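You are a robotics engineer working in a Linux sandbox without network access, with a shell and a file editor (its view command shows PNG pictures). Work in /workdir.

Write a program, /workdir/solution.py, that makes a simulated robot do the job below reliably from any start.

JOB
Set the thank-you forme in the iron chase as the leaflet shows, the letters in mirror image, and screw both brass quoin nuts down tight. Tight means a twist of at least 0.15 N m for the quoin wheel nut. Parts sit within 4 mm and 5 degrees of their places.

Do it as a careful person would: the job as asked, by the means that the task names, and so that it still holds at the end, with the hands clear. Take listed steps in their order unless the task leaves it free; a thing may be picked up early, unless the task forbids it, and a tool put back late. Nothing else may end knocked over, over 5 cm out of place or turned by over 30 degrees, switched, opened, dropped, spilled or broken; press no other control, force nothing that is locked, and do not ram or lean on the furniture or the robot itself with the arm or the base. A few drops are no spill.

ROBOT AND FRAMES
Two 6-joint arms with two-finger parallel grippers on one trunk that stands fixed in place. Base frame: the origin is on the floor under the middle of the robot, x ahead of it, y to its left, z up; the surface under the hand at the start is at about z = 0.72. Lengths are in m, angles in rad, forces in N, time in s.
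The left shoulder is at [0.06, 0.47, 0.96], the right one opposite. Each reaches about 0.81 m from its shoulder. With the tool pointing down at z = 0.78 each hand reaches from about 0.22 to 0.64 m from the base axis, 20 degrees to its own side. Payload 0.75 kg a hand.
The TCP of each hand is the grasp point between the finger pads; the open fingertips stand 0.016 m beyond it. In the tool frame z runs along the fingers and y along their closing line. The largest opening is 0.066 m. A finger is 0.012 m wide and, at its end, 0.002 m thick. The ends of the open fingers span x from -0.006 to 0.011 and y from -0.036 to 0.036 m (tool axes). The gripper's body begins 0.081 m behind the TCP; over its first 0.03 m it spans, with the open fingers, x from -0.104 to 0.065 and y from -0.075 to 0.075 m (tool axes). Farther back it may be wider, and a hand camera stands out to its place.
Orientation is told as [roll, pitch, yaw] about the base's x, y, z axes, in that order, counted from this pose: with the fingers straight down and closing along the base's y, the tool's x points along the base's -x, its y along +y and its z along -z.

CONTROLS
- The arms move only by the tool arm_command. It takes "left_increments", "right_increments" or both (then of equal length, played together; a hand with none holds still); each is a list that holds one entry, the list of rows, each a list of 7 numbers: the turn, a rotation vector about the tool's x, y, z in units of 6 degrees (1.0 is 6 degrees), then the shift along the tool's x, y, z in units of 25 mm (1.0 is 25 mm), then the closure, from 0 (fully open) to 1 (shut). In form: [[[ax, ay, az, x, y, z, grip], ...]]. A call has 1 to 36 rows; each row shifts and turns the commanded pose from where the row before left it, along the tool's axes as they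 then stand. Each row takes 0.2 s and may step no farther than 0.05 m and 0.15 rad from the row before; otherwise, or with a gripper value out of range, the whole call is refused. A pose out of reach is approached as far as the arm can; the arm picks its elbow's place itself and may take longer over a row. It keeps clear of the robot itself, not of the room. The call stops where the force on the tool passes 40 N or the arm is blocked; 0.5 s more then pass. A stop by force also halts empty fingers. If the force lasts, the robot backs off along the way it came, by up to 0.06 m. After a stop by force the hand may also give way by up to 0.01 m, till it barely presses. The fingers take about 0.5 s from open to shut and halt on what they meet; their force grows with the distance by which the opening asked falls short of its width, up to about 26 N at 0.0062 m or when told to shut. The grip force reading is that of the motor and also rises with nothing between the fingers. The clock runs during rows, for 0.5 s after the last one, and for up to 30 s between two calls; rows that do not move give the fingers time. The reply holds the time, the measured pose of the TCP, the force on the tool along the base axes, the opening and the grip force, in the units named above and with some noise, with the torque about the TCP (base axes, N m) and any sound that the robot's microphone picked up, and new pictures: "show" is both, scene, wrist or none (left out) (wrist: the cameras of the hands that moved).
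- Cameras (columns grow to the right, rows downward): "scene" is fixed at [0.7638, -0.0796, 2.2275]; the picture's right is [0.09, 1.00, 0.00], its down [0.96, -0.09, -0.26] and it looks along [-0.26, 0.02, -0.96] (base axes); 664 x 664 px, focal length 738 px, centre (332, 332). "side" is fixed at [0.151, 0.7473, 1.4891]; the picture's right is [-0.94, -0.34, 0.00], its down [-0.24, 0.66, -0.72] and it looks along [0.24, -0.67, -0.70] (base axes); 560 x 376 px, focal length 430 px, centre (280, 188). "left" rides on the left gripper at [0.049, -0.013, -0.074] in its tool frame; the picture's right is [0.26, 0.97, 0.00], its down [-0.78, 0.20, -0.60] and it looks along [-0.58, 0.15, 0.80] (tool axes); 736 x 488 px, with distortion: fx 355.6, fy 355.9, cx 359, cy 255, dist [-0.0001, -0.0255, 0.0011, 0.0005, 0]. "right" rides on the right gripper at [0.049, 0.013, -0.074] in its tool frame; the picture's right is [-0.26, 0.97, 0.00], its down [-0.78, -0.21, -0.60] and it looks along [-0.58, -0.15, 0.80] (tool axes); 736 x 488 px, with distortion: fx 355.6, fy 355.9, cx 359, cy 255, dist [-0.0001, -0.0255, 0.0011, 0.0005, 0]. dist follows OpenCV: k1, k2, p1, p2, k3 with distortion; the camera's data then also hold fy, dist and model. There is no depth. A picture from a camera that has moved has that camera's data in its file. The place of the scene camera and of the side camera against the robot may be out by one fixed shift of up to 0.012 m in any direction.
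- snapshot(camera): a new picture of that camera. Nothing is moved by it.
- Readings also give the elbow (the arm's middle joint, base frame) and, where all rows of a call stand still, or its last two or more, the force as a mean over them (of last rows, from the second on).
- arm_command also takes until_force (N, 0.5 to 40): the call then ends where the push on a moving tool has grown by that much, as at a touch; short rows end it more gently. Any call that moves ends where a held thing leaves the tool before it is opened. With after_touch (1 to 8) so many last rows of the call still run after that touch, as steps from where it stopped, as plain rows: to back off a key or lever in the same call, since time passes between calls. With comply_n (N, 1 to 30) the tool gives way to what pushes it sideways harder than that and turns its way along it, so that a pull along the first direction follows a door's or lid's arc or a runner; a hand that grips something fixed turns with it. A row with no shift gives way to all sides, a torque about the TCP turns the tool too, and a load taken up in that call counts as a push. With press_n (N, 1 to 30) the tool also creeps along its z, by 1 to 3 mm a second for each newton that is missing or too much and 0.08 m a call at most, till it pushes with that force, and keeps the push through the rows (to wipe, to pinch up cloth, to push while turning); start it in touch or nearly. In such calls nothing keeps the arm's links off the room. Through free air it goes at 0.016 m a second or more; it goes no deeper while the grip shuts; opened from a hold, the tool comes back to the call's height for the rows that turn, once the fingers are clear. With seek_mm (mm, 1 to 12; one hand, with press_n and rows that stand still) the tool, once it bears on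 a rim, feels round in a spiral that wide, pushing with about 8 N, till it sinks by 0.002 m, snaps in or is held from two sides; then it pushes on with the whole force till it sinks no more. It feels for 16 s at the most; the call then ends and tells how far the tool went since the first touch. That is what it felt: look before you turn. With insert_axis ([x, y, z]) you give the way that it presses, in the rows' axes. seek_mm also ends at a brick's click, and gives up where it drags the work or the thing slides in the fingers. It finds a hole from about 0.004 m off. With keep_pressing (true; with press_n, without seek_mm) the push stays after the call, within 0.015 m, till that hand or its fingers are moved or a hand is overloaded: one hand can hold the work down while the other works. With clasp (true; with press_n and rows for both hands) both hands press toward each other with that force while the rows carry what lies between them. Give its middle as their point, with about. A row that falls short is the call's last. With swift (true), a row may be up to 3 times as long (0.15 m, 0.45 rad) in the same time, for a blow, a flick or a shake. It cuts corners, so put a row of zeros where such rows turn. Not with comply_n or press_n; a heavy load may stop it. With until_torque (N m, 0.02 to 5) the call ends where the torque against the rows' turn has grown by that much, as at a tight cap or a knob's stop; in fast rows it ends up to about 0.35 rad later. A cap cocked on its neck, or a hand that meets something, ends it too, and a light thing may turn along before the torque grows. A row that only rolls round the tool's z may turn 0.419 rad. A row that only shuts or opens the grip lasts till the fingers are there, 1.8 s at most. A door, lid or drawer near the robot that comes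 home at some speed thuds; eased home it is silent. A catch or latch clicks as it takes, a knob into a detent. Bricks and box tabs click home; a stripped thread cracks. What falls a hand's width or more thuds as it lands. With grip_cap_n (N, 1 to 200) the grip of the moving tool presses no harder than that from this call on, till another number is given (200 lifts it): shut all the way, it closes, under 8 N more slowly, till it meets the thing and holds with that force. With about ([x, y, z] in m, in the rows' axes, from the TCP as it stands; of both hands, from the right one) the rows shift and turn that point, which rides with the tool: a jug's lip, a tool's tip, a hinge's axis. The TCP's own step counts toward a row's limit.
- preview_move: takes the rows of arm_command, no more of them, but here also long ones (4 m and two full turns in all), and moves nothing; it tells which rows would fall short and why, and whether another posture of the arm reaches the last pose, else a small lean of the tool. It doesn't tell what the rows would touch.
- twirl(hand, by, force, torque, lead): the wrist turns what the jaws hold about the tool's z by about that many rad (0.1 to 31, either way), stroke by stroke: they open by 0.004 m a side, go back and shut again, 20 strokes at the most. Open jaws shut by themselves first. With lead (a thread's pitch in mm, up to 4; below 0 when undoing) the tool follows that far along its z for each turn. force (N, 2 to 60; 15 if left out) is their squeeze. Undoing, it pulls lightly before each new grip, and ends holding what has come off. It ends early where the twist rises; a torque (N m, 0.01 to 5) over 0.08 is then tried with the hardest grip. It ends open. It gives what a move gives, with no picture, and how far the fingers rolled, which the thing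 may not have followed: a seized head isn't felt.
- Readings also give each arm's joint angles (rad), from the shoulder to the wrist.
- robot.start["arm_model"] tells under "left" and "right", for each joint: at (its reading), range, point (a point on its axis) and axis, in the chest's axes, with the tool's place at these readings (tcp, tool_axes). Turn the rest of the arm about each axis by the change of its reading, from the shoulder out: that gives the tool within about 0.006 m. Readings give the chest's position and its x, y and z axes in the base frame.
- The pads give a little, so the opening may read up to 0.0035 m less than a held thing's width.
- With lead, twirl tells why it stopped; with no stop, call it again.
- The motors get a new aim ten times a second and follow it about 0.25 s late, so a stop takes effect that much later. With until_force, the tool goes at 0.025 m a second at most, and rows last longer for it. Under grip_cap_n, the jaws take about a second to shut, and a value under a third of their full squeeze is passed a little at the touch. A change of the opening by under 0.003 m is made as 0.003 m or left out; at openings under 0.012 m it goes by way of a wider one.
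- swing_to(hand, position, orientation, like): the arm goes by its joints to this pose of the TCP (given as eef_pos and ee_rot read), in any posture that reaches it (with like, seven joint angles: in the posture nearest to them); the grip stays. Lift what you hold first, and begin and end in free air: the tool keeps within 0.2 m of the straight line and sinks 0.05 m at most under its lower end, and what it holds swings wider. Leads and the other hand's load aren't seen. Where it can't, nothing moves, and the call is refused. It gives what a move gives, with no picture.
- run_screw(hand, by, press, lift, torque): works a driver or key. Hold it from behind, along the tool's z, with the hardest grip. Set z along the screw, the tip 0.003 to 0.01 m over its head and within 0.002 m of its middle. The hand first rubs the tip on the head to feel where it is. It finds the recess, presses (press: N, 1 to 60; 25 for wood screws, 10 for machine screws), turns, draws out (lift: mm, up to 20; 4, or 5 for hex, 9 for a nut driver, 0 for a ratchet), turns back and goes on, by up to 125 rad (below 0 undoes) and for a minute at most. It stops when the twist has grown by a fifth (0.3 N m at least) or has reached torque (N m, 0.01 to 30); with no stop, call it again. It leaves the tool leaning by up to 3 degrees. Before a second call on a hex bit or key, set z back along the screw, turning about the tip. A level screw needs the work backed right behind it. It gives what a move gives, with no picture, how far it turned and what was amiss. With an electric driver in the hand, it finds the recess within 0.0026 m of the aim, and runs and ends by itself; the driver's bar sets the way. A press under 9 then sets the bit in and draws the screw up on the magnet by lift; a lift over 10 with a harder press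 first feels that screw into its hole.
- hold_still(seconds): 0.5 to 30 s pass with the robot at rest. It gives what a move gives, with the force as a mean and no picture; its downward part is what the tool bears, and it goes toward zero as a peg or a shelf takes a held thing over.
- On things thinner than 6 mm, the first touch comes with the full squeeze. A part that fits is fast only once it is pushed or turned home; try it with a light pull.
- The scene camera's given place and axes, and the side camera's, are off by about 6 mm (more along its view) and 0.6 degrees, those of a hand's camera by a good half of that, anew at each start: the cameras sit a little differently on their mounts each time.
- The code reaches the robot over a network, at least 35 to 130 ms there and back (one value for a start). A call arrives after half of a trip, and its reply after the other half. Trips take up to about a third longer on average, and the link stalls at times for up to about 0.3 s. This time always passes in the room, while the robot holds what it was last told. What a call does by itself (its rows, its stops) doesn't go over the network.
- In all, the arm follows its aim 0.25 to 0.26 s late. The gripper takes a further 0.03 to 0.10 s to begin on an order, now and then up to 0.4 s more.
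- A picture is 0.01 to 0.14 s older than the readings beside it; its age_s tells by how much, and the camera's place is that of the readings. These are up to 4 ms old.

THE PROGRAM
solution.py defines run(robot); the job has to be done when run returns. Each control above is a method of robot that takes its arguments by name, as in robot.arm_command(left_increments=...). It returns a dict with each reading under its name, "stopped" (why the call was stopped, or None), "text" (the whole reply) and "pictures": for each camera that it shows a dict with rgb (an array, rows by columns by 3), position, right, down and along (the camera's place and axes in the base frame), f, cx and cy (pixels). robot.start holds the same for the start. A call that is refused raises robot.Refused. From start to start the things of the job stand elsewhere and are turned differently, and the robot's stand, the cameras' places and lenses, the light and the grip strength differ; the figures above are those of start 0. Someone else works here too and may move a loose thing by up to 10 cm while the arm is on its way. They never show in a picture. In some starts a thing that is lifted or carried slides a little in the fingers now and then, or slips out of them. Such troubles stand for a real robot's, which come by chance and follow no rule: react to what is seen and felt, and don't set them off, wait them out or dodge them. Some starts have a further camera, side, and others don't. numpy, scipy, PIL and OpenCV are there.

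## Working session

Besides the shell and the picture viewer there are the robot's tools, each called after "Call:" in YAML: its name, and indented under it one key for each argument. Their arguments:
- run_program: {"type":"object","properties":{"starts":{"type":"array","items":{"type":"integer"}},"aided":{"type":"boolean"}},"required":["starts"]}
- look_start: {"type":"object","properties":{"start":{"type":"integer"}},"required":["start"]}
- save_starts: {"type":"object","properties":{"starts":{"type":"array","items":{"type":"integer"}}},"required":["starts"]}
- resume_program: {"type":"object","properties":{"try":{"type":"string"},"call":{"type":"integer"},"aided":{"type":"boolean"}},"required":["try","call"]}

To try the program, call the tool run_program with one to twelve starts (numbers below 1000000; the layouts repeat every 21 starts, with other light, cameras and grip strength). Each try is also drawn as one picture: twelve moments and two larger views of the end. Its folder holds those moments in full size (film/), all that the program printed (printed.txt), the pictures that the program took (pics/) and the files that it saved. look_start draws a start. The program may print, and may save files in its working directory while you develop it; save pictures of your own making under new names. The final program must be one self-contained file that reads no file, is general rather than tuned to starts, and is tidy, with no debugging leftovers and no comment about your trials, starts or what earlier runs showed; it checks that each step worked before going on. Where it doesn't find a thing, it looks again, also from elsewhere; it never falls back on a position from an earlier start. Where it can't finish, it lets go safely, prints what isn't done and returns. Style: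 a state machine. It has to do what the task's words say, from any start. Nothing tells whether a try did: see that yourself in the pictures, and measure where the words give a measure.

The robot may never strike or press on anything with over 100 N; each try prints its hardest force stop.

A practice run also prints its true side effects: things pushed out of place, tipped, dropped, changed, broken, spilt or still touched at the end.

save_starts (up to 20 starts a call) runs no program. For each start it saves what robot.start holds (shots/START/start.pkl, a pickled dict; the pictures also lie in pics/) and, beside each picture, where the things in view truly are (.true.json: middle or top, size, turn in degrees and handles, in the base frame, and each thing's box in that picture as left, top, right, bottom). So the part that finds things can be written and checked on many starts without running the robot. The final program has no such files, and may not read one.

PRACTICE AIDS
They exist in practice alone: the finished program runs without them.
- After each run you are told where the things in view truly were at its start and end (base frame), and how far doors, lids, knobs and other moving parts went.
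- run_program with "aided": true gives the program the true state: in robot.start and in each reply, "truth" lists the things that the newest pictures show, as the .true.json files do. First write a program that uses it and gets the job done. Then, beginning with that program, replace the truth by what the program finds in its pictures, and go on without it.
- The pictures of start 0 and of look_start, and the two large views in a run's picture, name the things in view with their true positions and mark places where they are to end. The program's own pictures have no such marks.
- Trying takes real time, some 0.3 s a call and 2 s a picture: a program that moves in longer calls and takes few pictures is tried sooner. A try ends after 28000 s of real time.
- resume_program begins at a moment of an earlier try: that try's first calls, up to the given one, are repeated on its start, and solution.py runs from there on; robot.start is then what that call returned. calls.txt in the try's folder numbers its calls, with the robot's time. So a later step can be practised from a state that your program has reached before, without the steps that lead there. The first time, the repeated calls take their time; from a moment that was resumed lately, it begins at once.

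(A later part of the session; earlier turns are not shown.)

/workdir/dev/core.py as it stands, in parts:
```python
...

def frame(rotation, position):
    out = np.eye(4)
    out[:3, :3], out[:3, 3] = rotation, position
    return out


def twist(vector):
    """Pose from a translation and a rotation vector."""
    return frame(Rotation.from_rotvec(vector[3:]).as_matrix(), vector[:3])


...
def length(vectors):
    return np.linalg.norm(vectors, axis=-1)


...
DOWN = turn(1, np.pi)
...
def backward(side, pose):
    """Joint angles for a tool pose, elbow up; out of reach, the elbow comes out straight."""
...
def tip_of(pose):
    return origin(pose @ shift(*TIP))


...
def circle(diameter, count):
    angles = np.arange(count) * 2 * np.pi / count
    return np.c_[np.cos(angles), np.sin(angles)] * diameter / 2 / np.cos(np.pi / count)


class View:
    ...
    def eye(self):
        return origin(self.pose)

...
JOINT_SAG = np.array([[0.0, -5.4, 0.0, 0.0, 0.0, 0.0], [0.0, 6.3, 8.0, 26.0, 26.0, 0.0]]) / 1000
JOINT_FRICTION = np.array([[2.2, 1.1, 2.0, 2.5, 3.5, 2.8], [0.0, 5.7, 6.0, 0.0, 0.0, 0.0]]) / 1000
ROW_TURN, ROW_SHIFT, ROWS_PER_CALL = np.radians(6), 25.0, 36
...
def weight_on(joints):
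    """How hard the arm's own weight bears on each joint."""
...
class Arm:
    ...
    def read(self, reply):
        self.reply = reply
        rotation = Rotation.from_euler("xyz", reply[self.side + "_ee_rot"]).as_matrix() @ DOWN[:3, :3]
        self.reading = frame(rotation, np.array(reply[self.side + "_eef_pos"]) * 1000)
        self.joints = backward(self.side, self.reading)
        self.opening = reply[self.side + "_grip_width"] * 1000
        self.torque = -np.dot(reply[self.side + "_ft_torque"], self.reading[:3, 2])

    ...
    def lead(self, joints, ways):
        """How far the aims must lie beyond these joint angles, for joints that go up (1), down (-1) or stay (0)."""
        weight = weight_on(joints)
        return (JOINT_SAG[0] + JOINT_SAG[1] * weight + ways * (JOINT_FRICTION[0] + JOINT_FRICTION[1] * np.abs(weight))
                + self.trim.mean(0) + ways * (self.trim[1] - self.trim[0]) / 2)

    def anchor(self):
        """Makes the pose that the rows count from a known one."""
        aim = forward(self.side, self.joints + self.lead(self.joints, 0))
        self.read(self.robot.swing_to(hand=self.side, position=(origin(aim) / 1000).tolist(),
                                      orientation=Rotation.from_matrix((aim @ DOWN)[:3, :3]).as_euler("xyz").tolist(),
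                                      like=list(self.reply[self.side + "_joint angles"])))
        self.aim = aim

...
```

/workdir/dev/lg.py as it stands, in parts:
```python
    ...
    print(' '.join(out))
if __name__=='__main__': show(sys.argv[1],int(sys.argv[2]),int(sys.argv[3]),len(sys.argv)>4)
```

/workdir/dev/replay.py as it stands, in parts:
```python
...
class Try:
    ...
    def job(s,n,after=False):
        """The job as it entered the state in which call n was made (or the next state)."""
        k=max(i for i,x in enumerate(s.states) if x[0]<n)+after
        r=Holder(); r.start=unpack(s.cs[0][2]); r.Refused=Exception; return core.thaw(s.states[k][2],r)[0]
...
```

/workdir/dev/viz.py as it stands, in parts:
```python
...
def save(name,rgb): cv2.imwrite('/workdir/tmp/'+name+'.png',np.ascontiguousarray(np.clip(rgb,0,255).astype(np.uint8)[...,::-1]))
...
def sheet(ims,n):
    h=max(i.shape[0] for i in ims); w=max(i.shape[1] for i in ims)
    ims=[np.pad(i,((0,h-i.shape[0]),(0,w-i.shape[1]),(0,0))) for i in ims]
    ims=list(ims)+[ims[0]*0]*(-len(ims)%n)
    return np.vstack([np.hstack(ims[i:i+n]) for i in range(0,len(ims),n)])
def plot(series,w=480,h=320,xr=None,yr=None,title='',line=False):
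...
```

View /workdir/runs/016_start1/film.png

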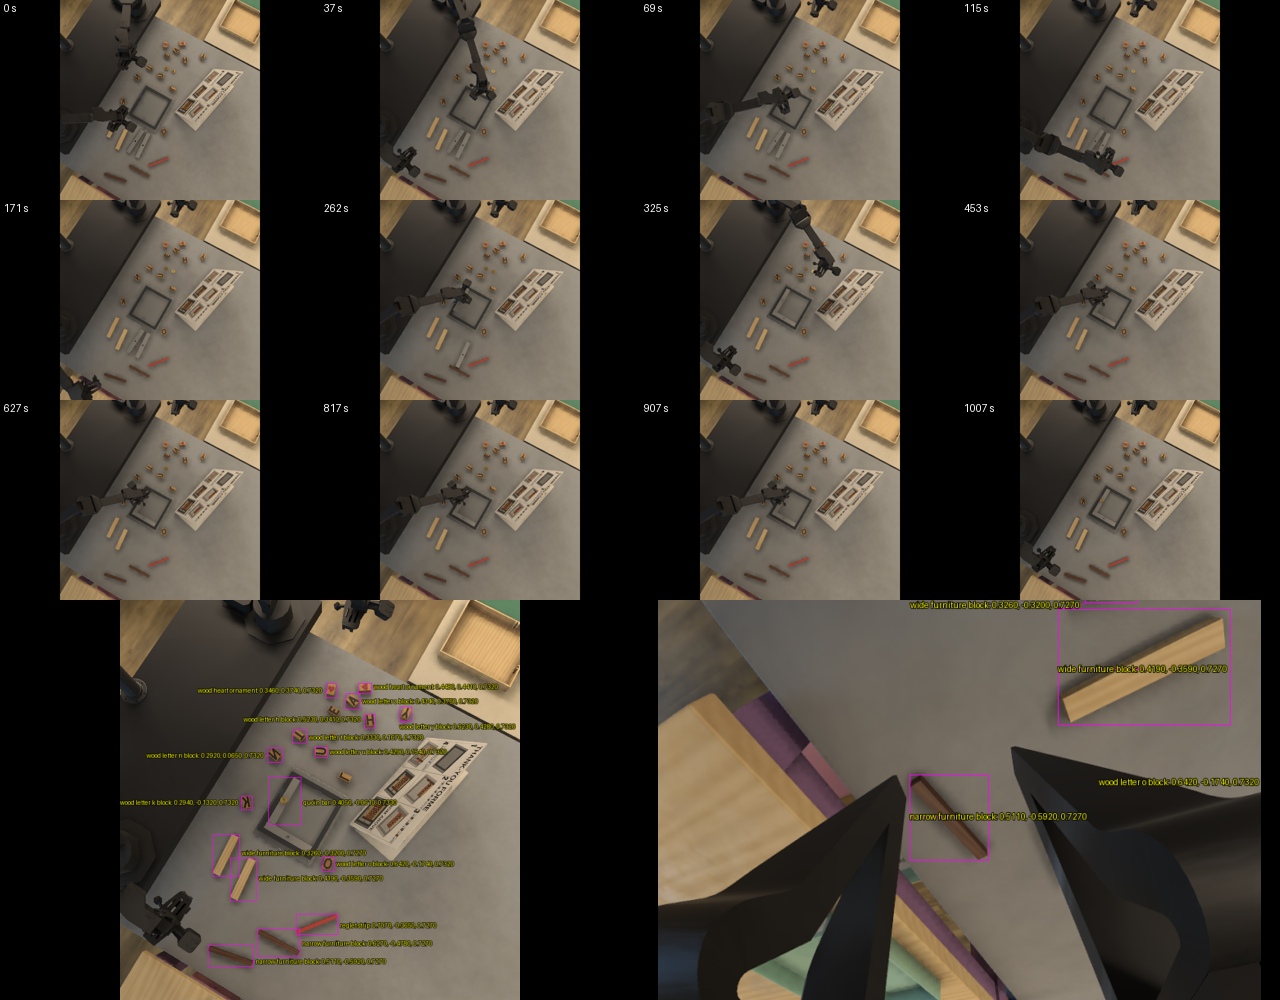

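```bash
cd /workdir/dev; cat replay.py; cat > t28.py <<'EOF'
import sys
from replay import *
T=Try(sys.argv[1])
np.set_printoptions(precision=1,suppress=True,linewidth=200)
for n,name,_ in T.states:
    if name in('screw','start_nut','grasp') and int(sys.argv[2])<=n<=int(sys.argv[3]):
        j=T.job(n); j=j[0] if isinstance(j,tuple) else j; a=j.arm
        print(n,name,a.side,'down',a.trim[0]*1000,'up',a.trim[1]*1000)
EOF
export OMP_NUM_THREADS=1 OPENBLAS_NUM_THREADS=1; python t28.py 016_start1 60 340 2>&1 | tail -40
```

```text
"""Helpers to look into a recorded try."""
from fake import *
import core,viz,io,zlib,sys
src=open('/workdir/dev/hook.py').read(); exec(src[:src.index('LOG = None')],core.__dict__)
np.set_printoptions(precision=1,suppress=True,linewidth=200)
class Try:
    def __init__(s,run):
        s.run=run; s.cs=calls(run); s.states=[]
        with open(f'/workdir/runs/{run}/states.pkl','rb') as f:
            while True:
                try: s.states.append(pickle.load(f))
                except EOFError: break
    def job(s,n,after=False):
        """The job as it entered the state in which call n was made (or the next state)."""
        k=max(i for i,x in enumerate(s.states) if x[0]<n)+after
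        r=Holder(); r.start=unpack(s.cs[0][2]); r.Refused=Exception; return core.thaw(s.states[k][2],r)[0]
    def view(s,n,job=None):
        job=job or s.job(n); rep=unpack(s.cs[n][2]); side=list(rep['pictures'])[0]; a=[x for x in job.arms if x.side==side][0]
        a.read(rep); a.drift=np.eye(4); job.arm=a; return job,a.view_of(rep['pictures'][side])
    def blob(s,n,name=None):
        import base64
        x=[x for x in s.states if x[0]==n and name in (None,x[1])][-1]; return x[1],base64.b64encode(x[2]).decode()
def edges_pic(v,shape,pose,blockers=(),reach=4,im=None,s=1):
    im=viz.pic(v,s) if im is None else im; o=visible_outline(v,shape,pose,blockers).placed(pose)
    if len(o.points):
        px,nr,ok=v.edges(o,reach); p=v.project(o.points); good=ok&(length(px-p)<1.4); viz.dots(im,p[good],(0,255,0),s,1); viz.dots(im,p[~good],(255,0,0),s,1)
    return im
71 grasp right down [ 0.4 -1.9 -2.6  2.6 -1.4 -0.1] up [-0.6  1.6 -1.1  0.1  2.6 -1. ]
78 grasp right down [ 0.9 -0.9 -4.5  1.9 -0.2 -1.4] up [ 0.1  2.2 -0.9  0.1  3.6  0.8]
98 grasp right down [ 0.9 -1.4 -3.1  1.9  0.4 -1.2] up [ 0.8 -1.   0.2 -0.2  1.9  1.1]
120 grasp right down [-0.9 -4.3 -4.   1.9 -2.8 -3.5] up [-0.5 -0.2  3.3  1.4  1.7  1.5]
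129 start_nut left down [ 2.1  1.2 -2.9  0.9 -0.   1.9] up [ 0.4  2.5 -0.6 -2.   2.8  1.6]
141 start_nut left down [ 2.   1.3 -1.9  0.8 -2.3 -0.3] up [ 3.4  0.5 -0.7 -0.9  2.7  1.2]
153 start_nut left down [ 0.7  1.1 -2.1  0.8  1.2 -2.4] up [ 3.  -0.3 -4.7  0.3  3.3  0. ]
165 start_nut left down [ 0.8 -1.   0.2  1.7 -0.6 -1.1] up [ 3.  -0.8 -4.6 -1.3  0.  -1.8]
177 screw left down [ 1.3  0.5  0.2  1.7 -0.6  0.3] up [ 3.  -0.8 -6.4 -1.5  1.7 -1.8]
185 screw left down [-0.5 -1.8  3.5  1.6  1.5 -0.3] up [ 3.  -3.4 -4.6 -1.7  0.3 -2.5]
192 screw right down [-2.7 -2.5 -2.2  1.9 -2.8 -4.1] up [-0.9  0.   1.9  1.4 -0.2  1.5]
199 screw right down [-2.7 -2.5 -2.2  1.9 -2.4 -4.1] up [-0.9 -0.8  1.9  1.4 -0.2  1.5]
206 screw right down [-2.7 -2.5 -2.2  1.9 -3.9 -4.1] up [-0.9 -1.1  2.9  1.4 -0.2  1.5]
212 screw right down [-2.7 -6.2 -0.4  2.2 -6.3 -4.2] up [-0.9 -1.4  7.7  1.4 -0.2  0. ]
219 screw right down [-2.7 -6.2 -0.4  2.2 -8.1 -4.2] up [-0.9 -2.5  8.3  1.4 -0.2  0. ]
226 screw right down [-2.7 -6.2 -0.4  2.2 -6.9 -4.2] up [-0.9 -2.7  8.3  1.4 -0.2  0. ]
233 screw right down [-2.7 -6.2 -0.4  2.2 -5.6 -4.2] up [-0.9 -3.5 10.1  1.4 -0.2  0. ]
240 screw right down [-2.7 -6.2 -0.4  2.2 -7.4 -4.2] up [-0.9 -5.3 11.9  1.4 -0.2  0. ]
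246 screw right down [-4.  -8.5 -0.4  2.  -9.3 -7.5] up [-0.9 -6.1 12.   1.4 -0.2  0. ]
253 screw right down [ -4.  -11.1  -0.4   1.5 -12.   -6.8] up [-0.9 -7.9 12.   1.4 -0.2 -1.8]
259 screw right down [ -4.  -11.2  -0.4   3.3 -12.   -6.4] up [-1.3 -9.7 12.   0.1 -0.2 -1.8]
269 screw right down [ -4.3 -11.6  -0.4   1.8 -11.1  -6. ] up [ -1.7 -10.4  12.    0.1  -2.   -1.6]
278 screw right down [ -4.3 -10.5  -0.4   2.  -12.   -5.7] up [ -1.7 -11.8  12.    0.1  -3.8  -1.6]
286 screw right down [ -4.3 -10.5  -0.4   1.  -12.   -5.7] up [ -1.7 -12.   12.    0.1  -5.6  -1.6]
293 screw right down [ -4.3 -12.   -0.4   1.  -12.   -7.4] up [ -1.7 -11.   12.    0.1  -5.6  -3.4]
300 screw right down [ -4.9 -12.   -0.4   1.  -12.   -9.4] up [ -1.7 -11.4  12.   -0.6  -5.6  -3.4]
307 screw right down [ -4.9 -12.   -0.4   1.1 -12.   -7.5] up [ -1.7 -11.   12.   -0.6  -5.6  -4. ]
314 screw right down [ -6.1 -12.   -0.4   1.1 -11.8  -7.4] up [-1.7 -9.4 12.   0.3 -7.4 -4. ]
320 screw right down [ -6.3 -12.   -0.4  -0.9 -12.   -5.6] up [ -1.7 -10.8  12.    0.3  -7.4  -5.1]
327 screw right down [ -6.3 -12.   -0.4  -0.9 -12.   -8.1] up [ -1.7 -10.4  12.    0.3  -7.4  -5.1]
334 screw right down [ -5.8 -12.   -0.4  -0.7 -12.   -8.4] up [ -2.2 -11.8  12.   -0.6  -9.2  -5.1]
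```

```bash
cd /workdir/dev; cat > t29.py <<'EOF'
import sys
from replay import *
T=Try(sys.argv[1]); a0,a1=int(sys.argv[2]),int(sys.argv[3])
j=T.job(a0+1); A={a.side:a for a in j.arms}; aim={k:a.aim for k,a in A.items()}
n0=max(x[0] for x in T.states if x[0]<=a0)
for n in range(n0+1,a1):
    name,args,rep=T.cs[n]
    if name!='arm_command': print(n,name); continue
    side='left' if 'left_increments' in args else 'right'; a=A[side]; rows=args[side+'_increments'][0]; Q=[backward(side,aim[side])]
    for r in rows:
        aim[side]=aim[side]@twist(np.r_[np.array(r[3:6])*25,np.array(r[:3])*ROW_TURN]); Q.append(backward(side,aim[side]))
    q0=a.joints; a.read(rep); Q=np.array(Q)
    print(n,len(rows),'aim moved',(Q[-1]-Q[0])*1000,'joint moved',(a.joints-q0)*1000,'aim-q',(Q[-1]-a.joints)*1000,'tip',tip_of(a.pose),'op %.0f'%a.opening)
print('sag',a.lead(a.joints,0)*1000-a.trim.mean(0)*1000,'fric',(JOINT_FRICTION[0]+JOINT_FRICTION[1]*np.abs(weight_on(a.joints)))*1000)
EOF
python t29.py 016_start1 278 300 | sed 's/  */ /g; s/\[ /[/g'; python t29.py 016_start1 185 213 | sed 's/  */ /g; s/\[ /[/g'
```

```text
279 36 aim moved [11. -23.6 -2.4 0.4 26.6 -3270.2] joint moved [14.4 -23.7 -14.6 1. 20.8 -3261.8] aim-q [-4.9 -53.5 38.4 -1.5 -23.7 -12.5] tip [406.4 -58.1 761.5] op 36
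280 7 aim moved [-2.1 36. 2.4 -1.7 -6.8 -489.9] joint moved [-0.2 -3.1 22.2 -4.7 -16.1 -489.3] aim-q [-6.8 -14.4 18.6 1.4 -14.4 -13.1] tip [405.7 -60.3 757.2] op 36
281 1 aim moved [-0. 0. -0. -0. 0. -0.] joint moved [0.1 0.5 -0.3 -1.2 2.6 -0.4] aim-q [-6.9 -15. 18.9 2.6 -17. -12.7] tip [405.5 -60.9 757. ] op 36
282 6 aim moved [-4. 20.5 -0.1 3.3 -19.9 -7.1] joint moved [-3.3 22.2 -10. 3.4 -14.4 -4.9] aim-q [-7.6 -16.7 28.7 2.4 -22.5 -14.9] tip [407.7 -60.1 747.8] op 36
283 2 aim moved [3.5 2.8 -0. -2. -2.8 -0. ] joint moved [-0.3 7. -2.1 2.4 -4.2 -12.4] aim-q [-3.8 -20.9 30.8 -2. -21.2 -2.5] tip [407.6 -59.7 744.6] op 36
284 2 aim moved [-0. -35. 0. -2. 2.8 9.7] joint moved [0.1 -1.5 -1.2 -2.4 1.9 12.2] aim-q [-3.9 -54.5 32. -1.6 -20.3 -5. ] tip [408.1 -59.8 745.7] op 36
285 2 aim moved [-0. -1.5 0. 2. -0.4 -9.7] joint moved [-0.5 -4.3 -1.8 0.6 2. -3.8] aim-q [-3.4 -51.6 33.8 -0.2 -22.6 -10.9] tip [408.9 -59. 748.5] op 36
286 2 aim moved [-0. 16.9 -0. -0. 0. -0.7] joint moved [0. -0.2 1.5 -1.7 -3. 0.8] aim-q [-3.4 -34.6 32.3 1.5 -19.7 -12.4] tip [409.3 -59.1 748.2] op 36
287 7 aim moved [0.5 -1.8 0.2 -1.2 19.3 6.1] joint moved [1.9 -18.2 0.4 1.9 21.6 -0.9] aim-q [-4.7 -18.2 32.1 -1.7 -22. -5.4] tip [407.5 -59. 757.8] op 36
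288 1 aim moved [0. 0. 0. -0. 0. 0.] joint moved [0.3 1.2 -1.6 -0.8 2.3 0.7] aim-q [-5. -19.4 33.7 -0.9 -24.3 -6.1] tip [407.4 -59.1 757.6] op 36
289 6 aim moved [-3.9 18.4 -0.1 0.6 -19.2 -6.2] joint moved [-2.8 16.4 -1.6 2.3 -22.6 -6. ] aim-q [-6.2 -17.4 35.2 -2.6 -20.9 -6.3] tip [409.6 -58.2 749.3] op 35
290 2 aim moved [3.5 2.8 -0. -2. -2.8 9.6] joint moved [1.5 0.6 -0.7 -4.1 -2.2 9.4] aim-q [-4.2 -15.1 35.9 -0.5 -21.5 -6.1] tip [409.9 -57.8 749.2] op 36
291 2 aim moved [-0. -19.5 0. 2. 2.8 -9.6] joint moved [2. -0.2 -1.8 -0.8 3.9 -0.6] aim-q [-6.2 -34.4 37.8 2.3 -22.6 -15.1] tip [409.1 -57.3 749.8] op 36
292 2 aim moved [-3.5 -0. 0. 2. -0. -1.5] joint moved [-0.5 -1.2 0.9 4. -0.5 -2.4] aim-q [-9.1 -33.2 36.9 0.3 -22.1 -14.2] tip [408.8 -56.9 750.2] op 36
293 2 aim moved [-0.8 0. 0. -4.1 0. -0.8] joint moved [-3.3 0.6 -1.5 -2.3 -2. -3.3] aim-q [-6.6 -33.8 38.4 -1.5 -20.1 -11.6] tip [411. -57.7 750.3] op 36
294 7 aim moved [4.4 -2.2 0.1 1.1 19.3 7.5] joint moved [7.4 -19.9 12.8 -0.2 15.7 7.6] aim-q [-9.6 -16. 25.7 -0.2 -16.5 -11.8] tip [405.6 -58.1 757.5] op 36
295 1 aim moved [-0. -0. 0. -0. 0. -0.] joint moved [-0.7 0.6 1.1 2.2 -1. -3.7] aim-q [-8.9 -16.6 24.6 -2.4 -15.6 -8.1] tip [405.4 -58.3 756.9] op 36
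296 6 aim moved [-4.4 18.6 1.4 1.2 -20.2 -8.2] joint moved [-5.5 17.7 -1.5 -1.3 -20.9 -7. ] aim-q [-7.8 -15.7 27.6 0.2 -14.9 -9.3] tip [408.7 -59.2 747.9] op 36
297 2 aim moved [3.8 2.8 -0. 0. -2.8 11.6] joint moved [-0.4 7.1 -5.7 1.7 2.4 8.8] aim-q [-3.6 -20. 33.3 -1.6 -20.1 -6.5] tip [408.6 -59.2 745.6] op 36
298 2 aim moved [-0. -36.5 0. -1.7 2.8 -11.6] joint moved [0.5 -1.5 0.7 -2.3 1.1 -8.4] aim-q [-4.1 -55. 32.7 -1. -18.4 -9.7] tip [408.7 -59.4 746.2] op 36
299 2 aim moved [-0. 0. 0. 1.8 0. 11.6] joint moved [-0.9 -0.2 -1.4 1.1 -1.2 4.6] aim-q [-3.2 -54.8 34. -0.2 -17.2 -2.7] tip [409.4 -59. 746.7] op 36
sag [0. -22.3 -7.1 0. -0.2 0. ] fric [2.2 16.4 7.3 2.5 3.5 2.8]
186 36 aim moved [10.7 -8.5 -19. -1.3 28.1 -3273.8] joint moved [8.6 -8.9 -26.4 -4.1 39.1 -3260.4] aim-q [2.4 -33.7 3. 1.6 -8.2 -6.9] tip [408. -63.1 763.4] op 36
187 7 aim moved [-1.6 24.7 19.1 0.6 -8.7 -488.5] joint moved [1.3 -0.5 19.9 4.4 -11.9 -498.8] aim-q [-0.5 -8.5 2.2 -2.2 -5. 3.4] tip [404.9 -64.1 758.3] op 36
188 1 aim moved [0. 0. 0. -0. 0. 0.] joint moved [0.2 -0.9 2.1 -2.1 -2. 1.2] aim-q [-0.7 -7.6 0.1 -0.1 -3. 2.3] tip [405.1 -64.5 758.2] op 36
189 5 aim moved [-0.6 18.7 -18.4 1.2 -20.5 -2.4] joint moved [0.1 18.5 -8.4 -0.6 -14.6 6.3] aim-q [-1.4 -7.4 -10. 1.7 -8.9 -6.4] tip [406.6 -62.8 750.6] op 36
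190 3 aim moved [0. 0. -0. 0. 0. 0.] joint moved [-2.4 0.4 2.2 -1.6 1.1 -0.6] aim-q [1. -7.8 -12.2 3.3 -10.1 -5.8] tip [407.1 -64.6 749.8] op 22
191 32 aim moved [-8.4 -33.9 18. 0. 0.4 3764.1] joint moved [-5.1 1.9 -1.6 4.9 1. 3750.6] aim-q [-2.3 -43.7 7.4 -1.6 -10.7 7.7] tip [403.7 -61.9 749.2] op 22
192 3 aim moved [-0. -0. 0. 0. -0. -0.] joint moved [0.1 -2.8 1.8 -1.5 -3.9 3.8] aim-q [-2.4 -40.9 5.6 -0.1 -6.8 3.9] tip [404.4 -61.5 750.2] op 36
193 36 aim moved [10.9 -6.8 -0.8 -1.7 26.2 -3273.1] joint moved [8.7 -24.6 5.1 -5.3 20.1 -3262.8] aim-q [-0.2 -23.1 -0.3 3.5 -0.6 -6.4] tip [404.7 -65.1 761.9] op 36
194 7 aim moved [-2. 22.2 1.4 0.5 -7. -488.7] joint moved [0.1 6.8 -4.5 4.2 3.6 -493.8] aim-q [-2.3 -7.6 5.5 -0.3 -11.1 -1.3] tip [404.6 -63.7 759.5] op 36
195 1 aim moved [0. -0. -0. -0. 0. 0.] joint moved [-0.1 0.1 0.6 0. -0.7 -0.1] aim-q [-2.2 -7.7 5. -0.3 -10.5 -1.2] tip [404.6 -63.8 759.3] op 36
196 5 aim moved [-0.6 19.4 1.8 1.1 -23. -8. ] joint moved [-1.7 22.1 1.6 1.1 -28.8 -5.3] aim-q [-1.1 -10.4 5.2 -0.2 -4.7 -3.8] tip [405.8 -63.4 747.1] op 36
197 3 aim moved [0. -0. 0. -0. -0. 0.] joint moved [0.1 0.2 0.4 -3.4 1.5 1.7] aim-q [-1.2 -10.6 4.8 3.1 -6.2 -5.5] tip [405.9 -64.2 746.9] op 22
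198 31 aim moved [-8.4 -33.7 -0.8 0. 0.4 3769.7] joint moved [-9.1 2.8 -3.7 2.6 2.7 3762.6] aim-q [-0.4 -47. 7.7 0.5 -8.5 1.6] tip [404.6 -63. 746.4] op 22
199 3 aim moved [-0. -0. 0. -0. 0. 0.] joint moved [-0.3 -7. 1.7 0.4 -1. 1.6] aim-q [-0.1 -40. 6. 0.1 -7.5 0. ] tip [405.4 -62.3 749.7] op 34
200 36 aim moved [10.6 -7.4 -1.1 -1.5 27. -3272.6] joint moved [11.7 -17.6 -3.9 -2.4 24.9 -3270.1] aim-q [-1.2 -29.8 8.8 1. -5.4 -2.5] tip [404.5 -63.9 760.1] op 34
201 7 aim moved [-1.7 22.7 1.2 0.4 -7.6 -489.1] joint moved [0.2 0.8 3.2 -0.8 -8.3 -489.5] aim-q [-3.1 -7.9 6.9 2.2 -4.7 -2.2] tip [405.8 -62.3 758.8] op 34
202 1 aim moved [0. 0. 0. 0. -0. 0.] joint moved [0. 0. 1. 0. -1.1 0. ] aim-q [-3.1 -8. 5.8 2.2 -3.6 -2.2] tip [405.7 -62.4 758.5] op 34
203 5 aim moved [-0.4 20.1 1.1 0.4 -19.7 -0.8] joint moved [-1.1 25.8 3.9 1.7 -16.4 -2.9] aim-q [-2.5 -13.7 3. 1. -6.9 -0.1] tip [403.8 -65.1 743.7] op 34
204 2 aim moved [0. -33.8 -20.9 -0. 4.9 5.6] joint moved [-0.4 -0.1 -29.2 1.2 14.8 6.1] aim-q [-2.1 -47.4 11.3 -0.2 -16.7 -0.6] tip [408.4 -59.5 751.5] op 35
205 2 aim moved [-0. -1.8 20.9 -2.2 -4.9 -11.2] joint moved [0.2 -0.2 2.6 -2.8 -1.2 -4.5] aim-q [-2.3 -49. 29.6 0.4 -20.4 -7.3] tip [408.4 -60.2 750.9] op 34
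206 2 aim moved [0. -1.8 1.8 2.4 -1.8 4.8] joint moved [0.3 -5.8 11.4 -0.9 -9.1 -0.3] aim-q [-2.6 -45. 20. 3.7 -13.2 -2.3] tip [407.8 -60.9 751. ] op 34
207 7 aim moved [0.4 18.5 2. -0.4 17.5 0.8] joint moved [-0.2 -15.3 12.1 2.7 22.3 -0.4] aim-q [-2. -11.2 9.9 0.5 -18. -1. ] tip [403.7 -65.2 755.9] op 34
208 1 aim moved [-0. 0. 0. 0. 0. 0.] joint moved [0.1 -0. 0.5 0. -0.4 0.1] aim-q [-2.1 -11.2 9.5 0.5 -17.6 -1.2] tip [403.6 -65.2 755.8] op 34
209 5 aim moved [-0.4 17.3 -10.8 1.2 -20.7 -1.3] joint moved [-0.4 19.1 -0.7 1.6 -27.6 -3.3] aim-q [-2.1 -13.1 -0.7 0.1 -10.7 0.8] tip [404.9 -63.5 745.8] op 34
210 3 aim moved [-0. 0. -0. 0. 0. -0.] joint moved [-0.5 2.3 -2.7 -1.9 1.9 2.4] aim-q [-1.6 -15.3 2. 2. -12.6 -1.7] tip [405.4 -63.8 745.3] op 23
211 31 aim moved [-8.4 -35.9 10.9 0. 0.4 3763.5] joint moved [-11.2 0.8 0.2 1.6 -0.8 3758.1] aim-q [1.2 -52.1 12.7 0.4 -11.4 3.7] tip [405. -63.7 744.8] op 23
212 3 aim moved [-0. 0. -0. 0. 0. -0.] joint moved [-0.1 -3.4 -0.4 0.3 4.7 2.8] aim-q [1.3 -48.7 13.1 0.2 -16.1 0.9] tip [404.9 -63.8 746.7] op 35
sag [0. -22.2 -7. 0. -0. 0. ] fric [2.2 16.3 7.3 2.5 3.5 2.8]
```

```bash
cd /workdir/dev; cat viz.py | head -40; cat > t30.py <<'EOF'
import sys
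from replay import *
def series(run):
    T=Try(run); j=T.job(1); A={a.side:a for a in j.arms}; aim={k:a.reading for k,a in A.items()}; out={k:[] for k in A}
    for n in range(1,len(T.cs)):
        name,args,rep=T.cs[n]
        if not isinstance(rep,dict): continue
        if name=='swing_to':
            aim[args['hand']]=frame(Rotation.from_euler('xyz',args['orientation']).as_matrix()@DOWN[:3,:3],np.array(args['position'])*1000); continue
        if name!='arm_command': continue
        side='left' if 'left_increments' in args else 'right'; a=A[side]; rows=args[side+'_increments'][0]; Q=[backward(side,aim[side])]; P0=aim[side]
        for r in rows:
            aim[side]=aim[side]@twist(np.r_[np.array(r[3:6])*25,np.array(r[:3])*ROW_TURN]); Q.append(backward(side,aim[side]))
        a.read(rep); Q=np.array(Q)
        if rep['stopped']: aim[side]=a.reading; continue
        sag=JOINT_SAG[0]+JOINT_SAG[1]*weight_on(a.joints)
        big=max(length(np.array(r[3:6]))*25 for r in rows)
        out[side].append(np.r_[n,(Q[-1]-a.joints-sag)*1000,len(rows),big,a.joints])
    return {k:np.array(v) for k,v in out.items()}
if __name__=='__main__':
    rows=[]
    for run in sys.argv[1:]:
        S=series(run); side=max(S,key=lambda k:len(S[k])); D=S[side]; ims=[]
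        for c in (1,2,3,5):
            im=np.full((200,520,3),255,np.uint8); cv2.line(im,(0,100),(520,100),(150,150,150))
            for y in (-20,20): cv2.line(im,(0,100-2*y),(520,100-2*y),(220,220,220))
            for d in D: cv2.circle(im,(int(d[0]*0.95),int(100-2*d[c])),1,(0,0,200),-1)
            cv2.putText(im,f'{run} {side} J{c}',(3,14),0,.45,(0,0,0)); ims.append(im[:,:520])
        rows.append(np.hstack(ims[1:]))
    cv2.imwrite('/workdir/tmp/drift.png',np.vstack(rows))
EOF
python t30.py 016_start1 016_start0 016_start7 016_start19 016_start3
```

```text
import numpy as np, cv2
def save(name,rgb): cv2.imwrite('/workdir/tmp/'+name+'.png',np.ascontiguousarray(np.clip(rgb,0,255).astype(np.uint8)[...,::-1]))
def dots(im,uv,c=(255,0,0),s=1,r=1):
    for u in np.reshape(uv,(-1,2)):
        if abs(u).max()<5000: cv2.circle(im,(int(((u[0]+.5)*s-.5)*16),int(((u[1]+.5)*s-.5)*16)),int(r*16),c,-1,cv2.LINE_AA,4)
    return im
def pic(v,s=1,gain=1.3):
    im=np.clip(v.rgb*gain,0,255).astype(np.uint8)
    c,_=cv2.findContours(v.free,cv2.RETR_LIST,cv2.CHAIN_APPROX_SIMPLE); cv2.drawContours(im,c,-1,(0,0,255),1)
    return cv2.resize(im,None,fx=s,fy=s,interpolation=cv2.INTER_CUBIC) if s!=1 else im
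def sheet(ims,n):
    h=max(i.shape[0] for i in ims); w=max(i.shape[1] for i in ims)
    ims=[np.pad(i,((0,h-i.shape[0]),(0,w-i.shape[1]),(0,0))) for i in ims]
    ims=list(ims)+[ims[0]*0]*(-len(ims)%n)
    return np.vstack([np.hstack(ims[i:i+n]) for i in range(0,len(ims),n)])
def plot(series,w=480,h=320,xr=None,yr=None,title='',line=False):
    im=np.full((h,w,3),255,np.uint8); X=np.concatenate([np.ravel(s[0]) for s in series]); Y=np.concatenate([np.ravel(s[1]) for s in series])
    xr=xr or (X.min(),X.max()); yr=yr or (Y.min(),Y.max())
    f=lambda x,y:(int(30+(x-xr[0])/(xr[1]-xr[0]+1e-9)*(w-40)),int(h-20-(y-yr[0])/(yr[1]-yr[0]+1e-9)*(h-35)))
    for ax,r in enumerate((xr,yr)):
        st=10**np.floor(np.log10((r[1]-r[0])/2+1e-9)); st*=2 if (r[1]-r[0])/st>12 else 1
        for t in np.arange(np.ceil(r[0]/st),r[1]/st+1e-6)*st:
            a,b=(f(t,yr[0]),f(t,yr[1])) if ax==0 else (f(xr[0],t),f(xr[1],t)); cv2.line(im,a,b,(150,)*3 if abs(t)<1e-9 else (228,)*3)
            cv2.putText(im,f'{t:g}',(a[0]-8,h-5) if ax==0 else (0,a[1]+3),0,.35,(0,0,0))
    cols=[(220,0,0),(0,150,0),(0,0,230),(200,140,0),(160,0,180),(0,170,190),(0,0,0),(130,130,130)]
    for k,(x,y) in enumerate(series):
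        P=[f(a,b) for a,b in zip(np.ravel(x),np.ravel(y))]
        for p in P: cv2.circle(im,p,2,cols[k%8],-1)
        if line and P: cv2.polylines(im,[np.array(P,np.int32)],False,cols[k%8])
    cv2.putText(im,title,(35,12),0,.45,(0,0,0)); return im
```

View /workdir/tmp/drift.png

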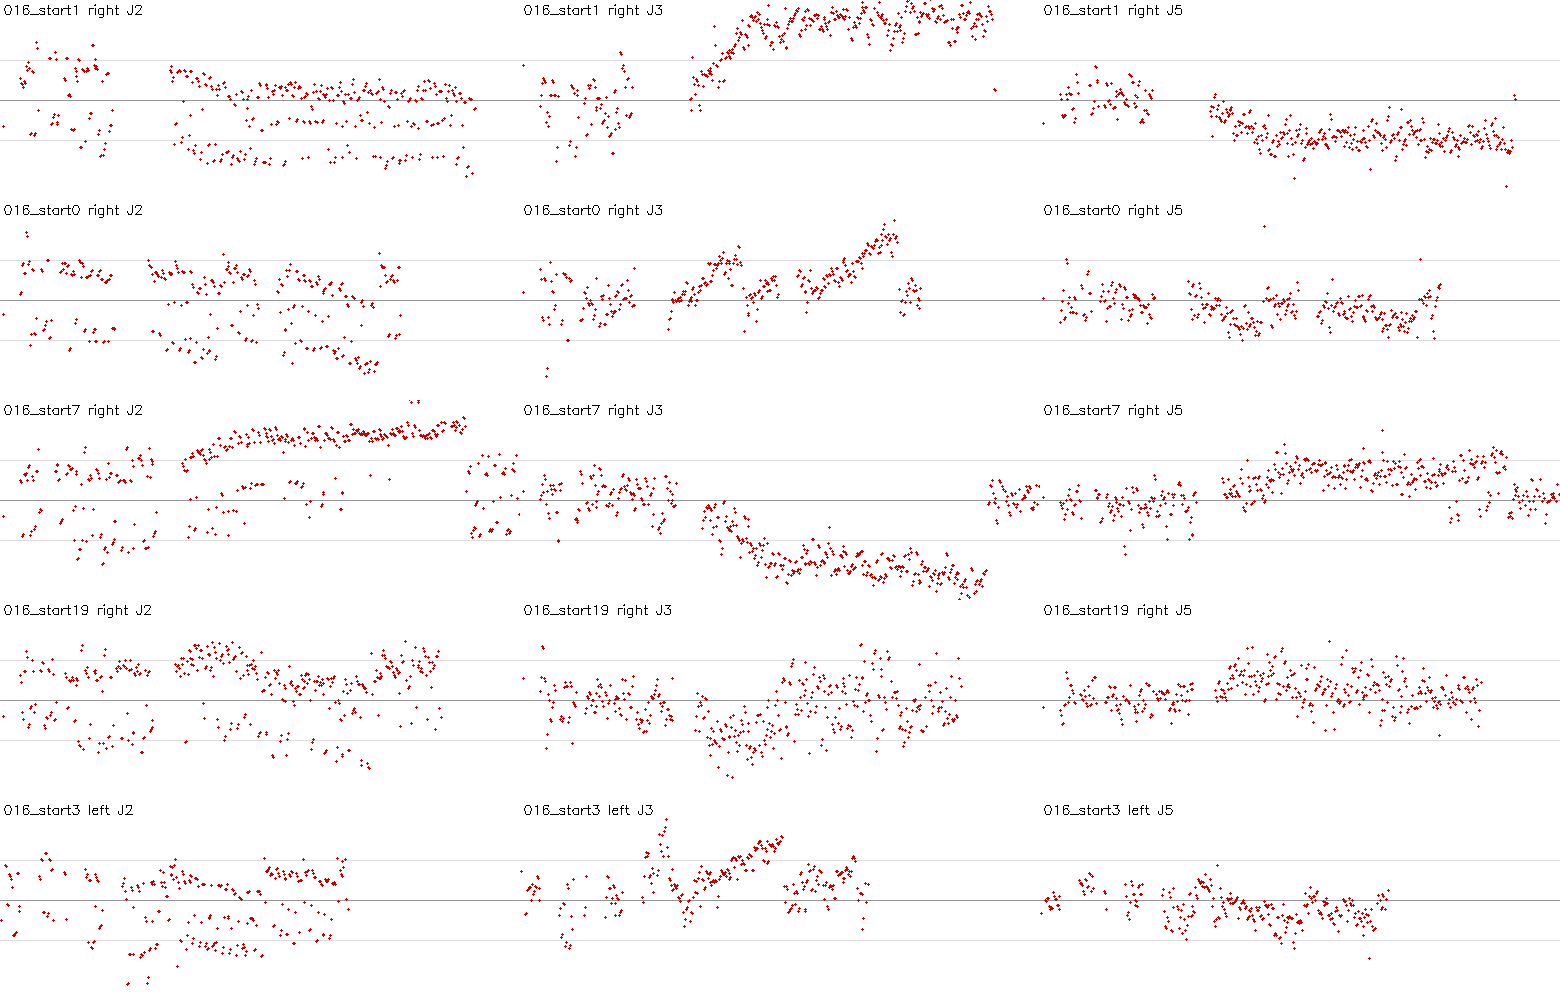

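```bash
cd /workdir/dev; sed -n 192,193p ../runs/016_start1/calls.txt | cut -c1-400; cat > t31.py <<'EOF'
import sys
from replay import *
def half(v,k):
    P=np.eye(4)
    for _ in range(k): P=P@twist(v/k)
    return P
U=np.r_[25,25,25,ROW_TURN,ROW_TURN,ROW_TURN]
def vec(r): return np.r_[r[3:6],r[:3]]*U
def dead(v,t,a): 
    v=v.copy()
    if length(v[:3])<t: v[:3]=0
    if length(v[3:])<a: v[3:]=0
    return v
def rollonly(v,t,a):
    v=v.copy()
    if length(v[:3])<t and length(v[3:5])<a: v[:5]=0
    return v
H={'plain':lambda r:twist(vec(r)),'r2':lambda r:twist(vec(np.round(r,2))),'r3':lambda r:twist(vec(np.round(r,3))),'half':lambda r:half(vec(r),2),
   'turnfirst':lambda r:twist(vec(r)*[0,0,0,1,1,1])@twist(vec(r)*[1,1,1,0,0,0]),'euler':lambda r:frame(Rotation.from_euler('xyz',vec(r)[3:]).as_matrix(),vec(r)[:3]),
   'dead.1':lambda r:twist(dead(vec(r),.1,0)),'dead.25':lambda r:twist(dead(vec(r),.25,0)),'deadrot':lambda r:twist(dead(vec(r),0,.001)),'roll.3':lambda r:twist(rollonly(vec(r),.3,.01))}
for run in sys.argv[1:]:
    T=Try(run); j=T.job(1); A={a.side:a for a in j.arms}; res={}
    for hn,h in H.items():
        aim={k:None for k in A}; out=[]
        for n in range(1,len(T.cs)):
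            name,args,rep=T.cs[n]
            if not isinstance(rep,dict): continue
            if name=='swing_to':
                aim[args['hand']]=frame(Rotation.from_euler('xyz',args['orientation']).as_matrix()@DOWN[:3,:3],np.array(args['position'])*1000); continue
            if name!='arm_command': continue
            side='left' if 'left_increments' in args else 'right'; a=A[side]
            for r in args[side+'_increments'][0]: aim[side]=aim[side]@h(np.array(r))
            a.read(rep)
            if rep['stopped']: aim[side]=a.reading; continue
            out.append((backward(side,aim[side])-a.joints-JOINT_SAG[0]-JOINT_SAG[1]*weight_on(a.joints))*1000)
        res[hn]=np.sqrt((np.array(out)**2).mean(0))[[0,2,4]]
    print(run,' '.join(f'{k}{v}' for k,v in res.items()))
EOF
python t31.py 016_start1 016_start7 016_start0| sed 's/  */ /g; s/\[ /[/g'
```

```text
192 465.3 s arm_command
193 473.6 s arm_command
016_start1 plain[3.5 30.7 15.9] r2[19. 20.2 26.2] r3[4.6 33.4 17.2] half[24.7 231.4 93.1] turnfirst[132.6 673.5 221.5] euler[7. 42. 46.7] dead.1[6.1 30.6 15.9] dead.25[41.1 33.5 18.5] deadrot[3.1 25.8 10.7] roll.3[51.1 26.7 10.4]
016_start7 plain[3.9 24.8 11.6] r2[37.5 20.9 16.7] r3[4.3 19.3 7.8] half[17.4 116. 54.1] turnfirst[89.7 395.3 182.8] euler[8.9 56.8 56.9] dead.1[6.5 16.7 8.9] dead.25[35.1 17.3 12.7] deadrot[3.6 26.2 13.2] roll.3[45.4 47.2 60.1]
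016_start0 plain[3.5 13.8 8.1] r2[12.3 25.3 18.4] r3[3.9 10.9 6.6] half[56.6 221.4 101.1] turnfirst[335.4 617.8 256.6] euler[12.7 55.2 96.5] dead.1[4.1 10.9 6.9] dead.25[24.7 10.3 6.7] deadrot[3.5 17. 9.9] roll.3[36. 14.1 15.2]
```

```bash
cd /workdir/dev; cat > t32.py <<'EOF'
import sys
from t30 import *
ims=[]
for run in sys.argv[1:]:
    S=series(run); T=Try(run); ser=[]
    for side in ('left','right'):
        D=S[side]; ser.append((D[:,0],-D[:,3]/1000*300*np.sin((D[:,11]-.196)/2)))
    sw=[n for n,c in enumerate(T.cs) if c[0]=='swing_to']; ser.append((np.array(sw),np.full(len(sw),7.5)))
    ims.append(viz.plot(ser,760,230,(0,260),(-8,8),run+' radial residual mm: red left, green right, blue anchor'))
viz.save('drift',viz.sheet(ims,2))
EOF
ls ../runs | grep 010; python t32.py 016_start1 016_start0 016_start7 016_start19 016_start3 016_start5 016_start12 016_start10
```

```text
010_start0
010_start10
```

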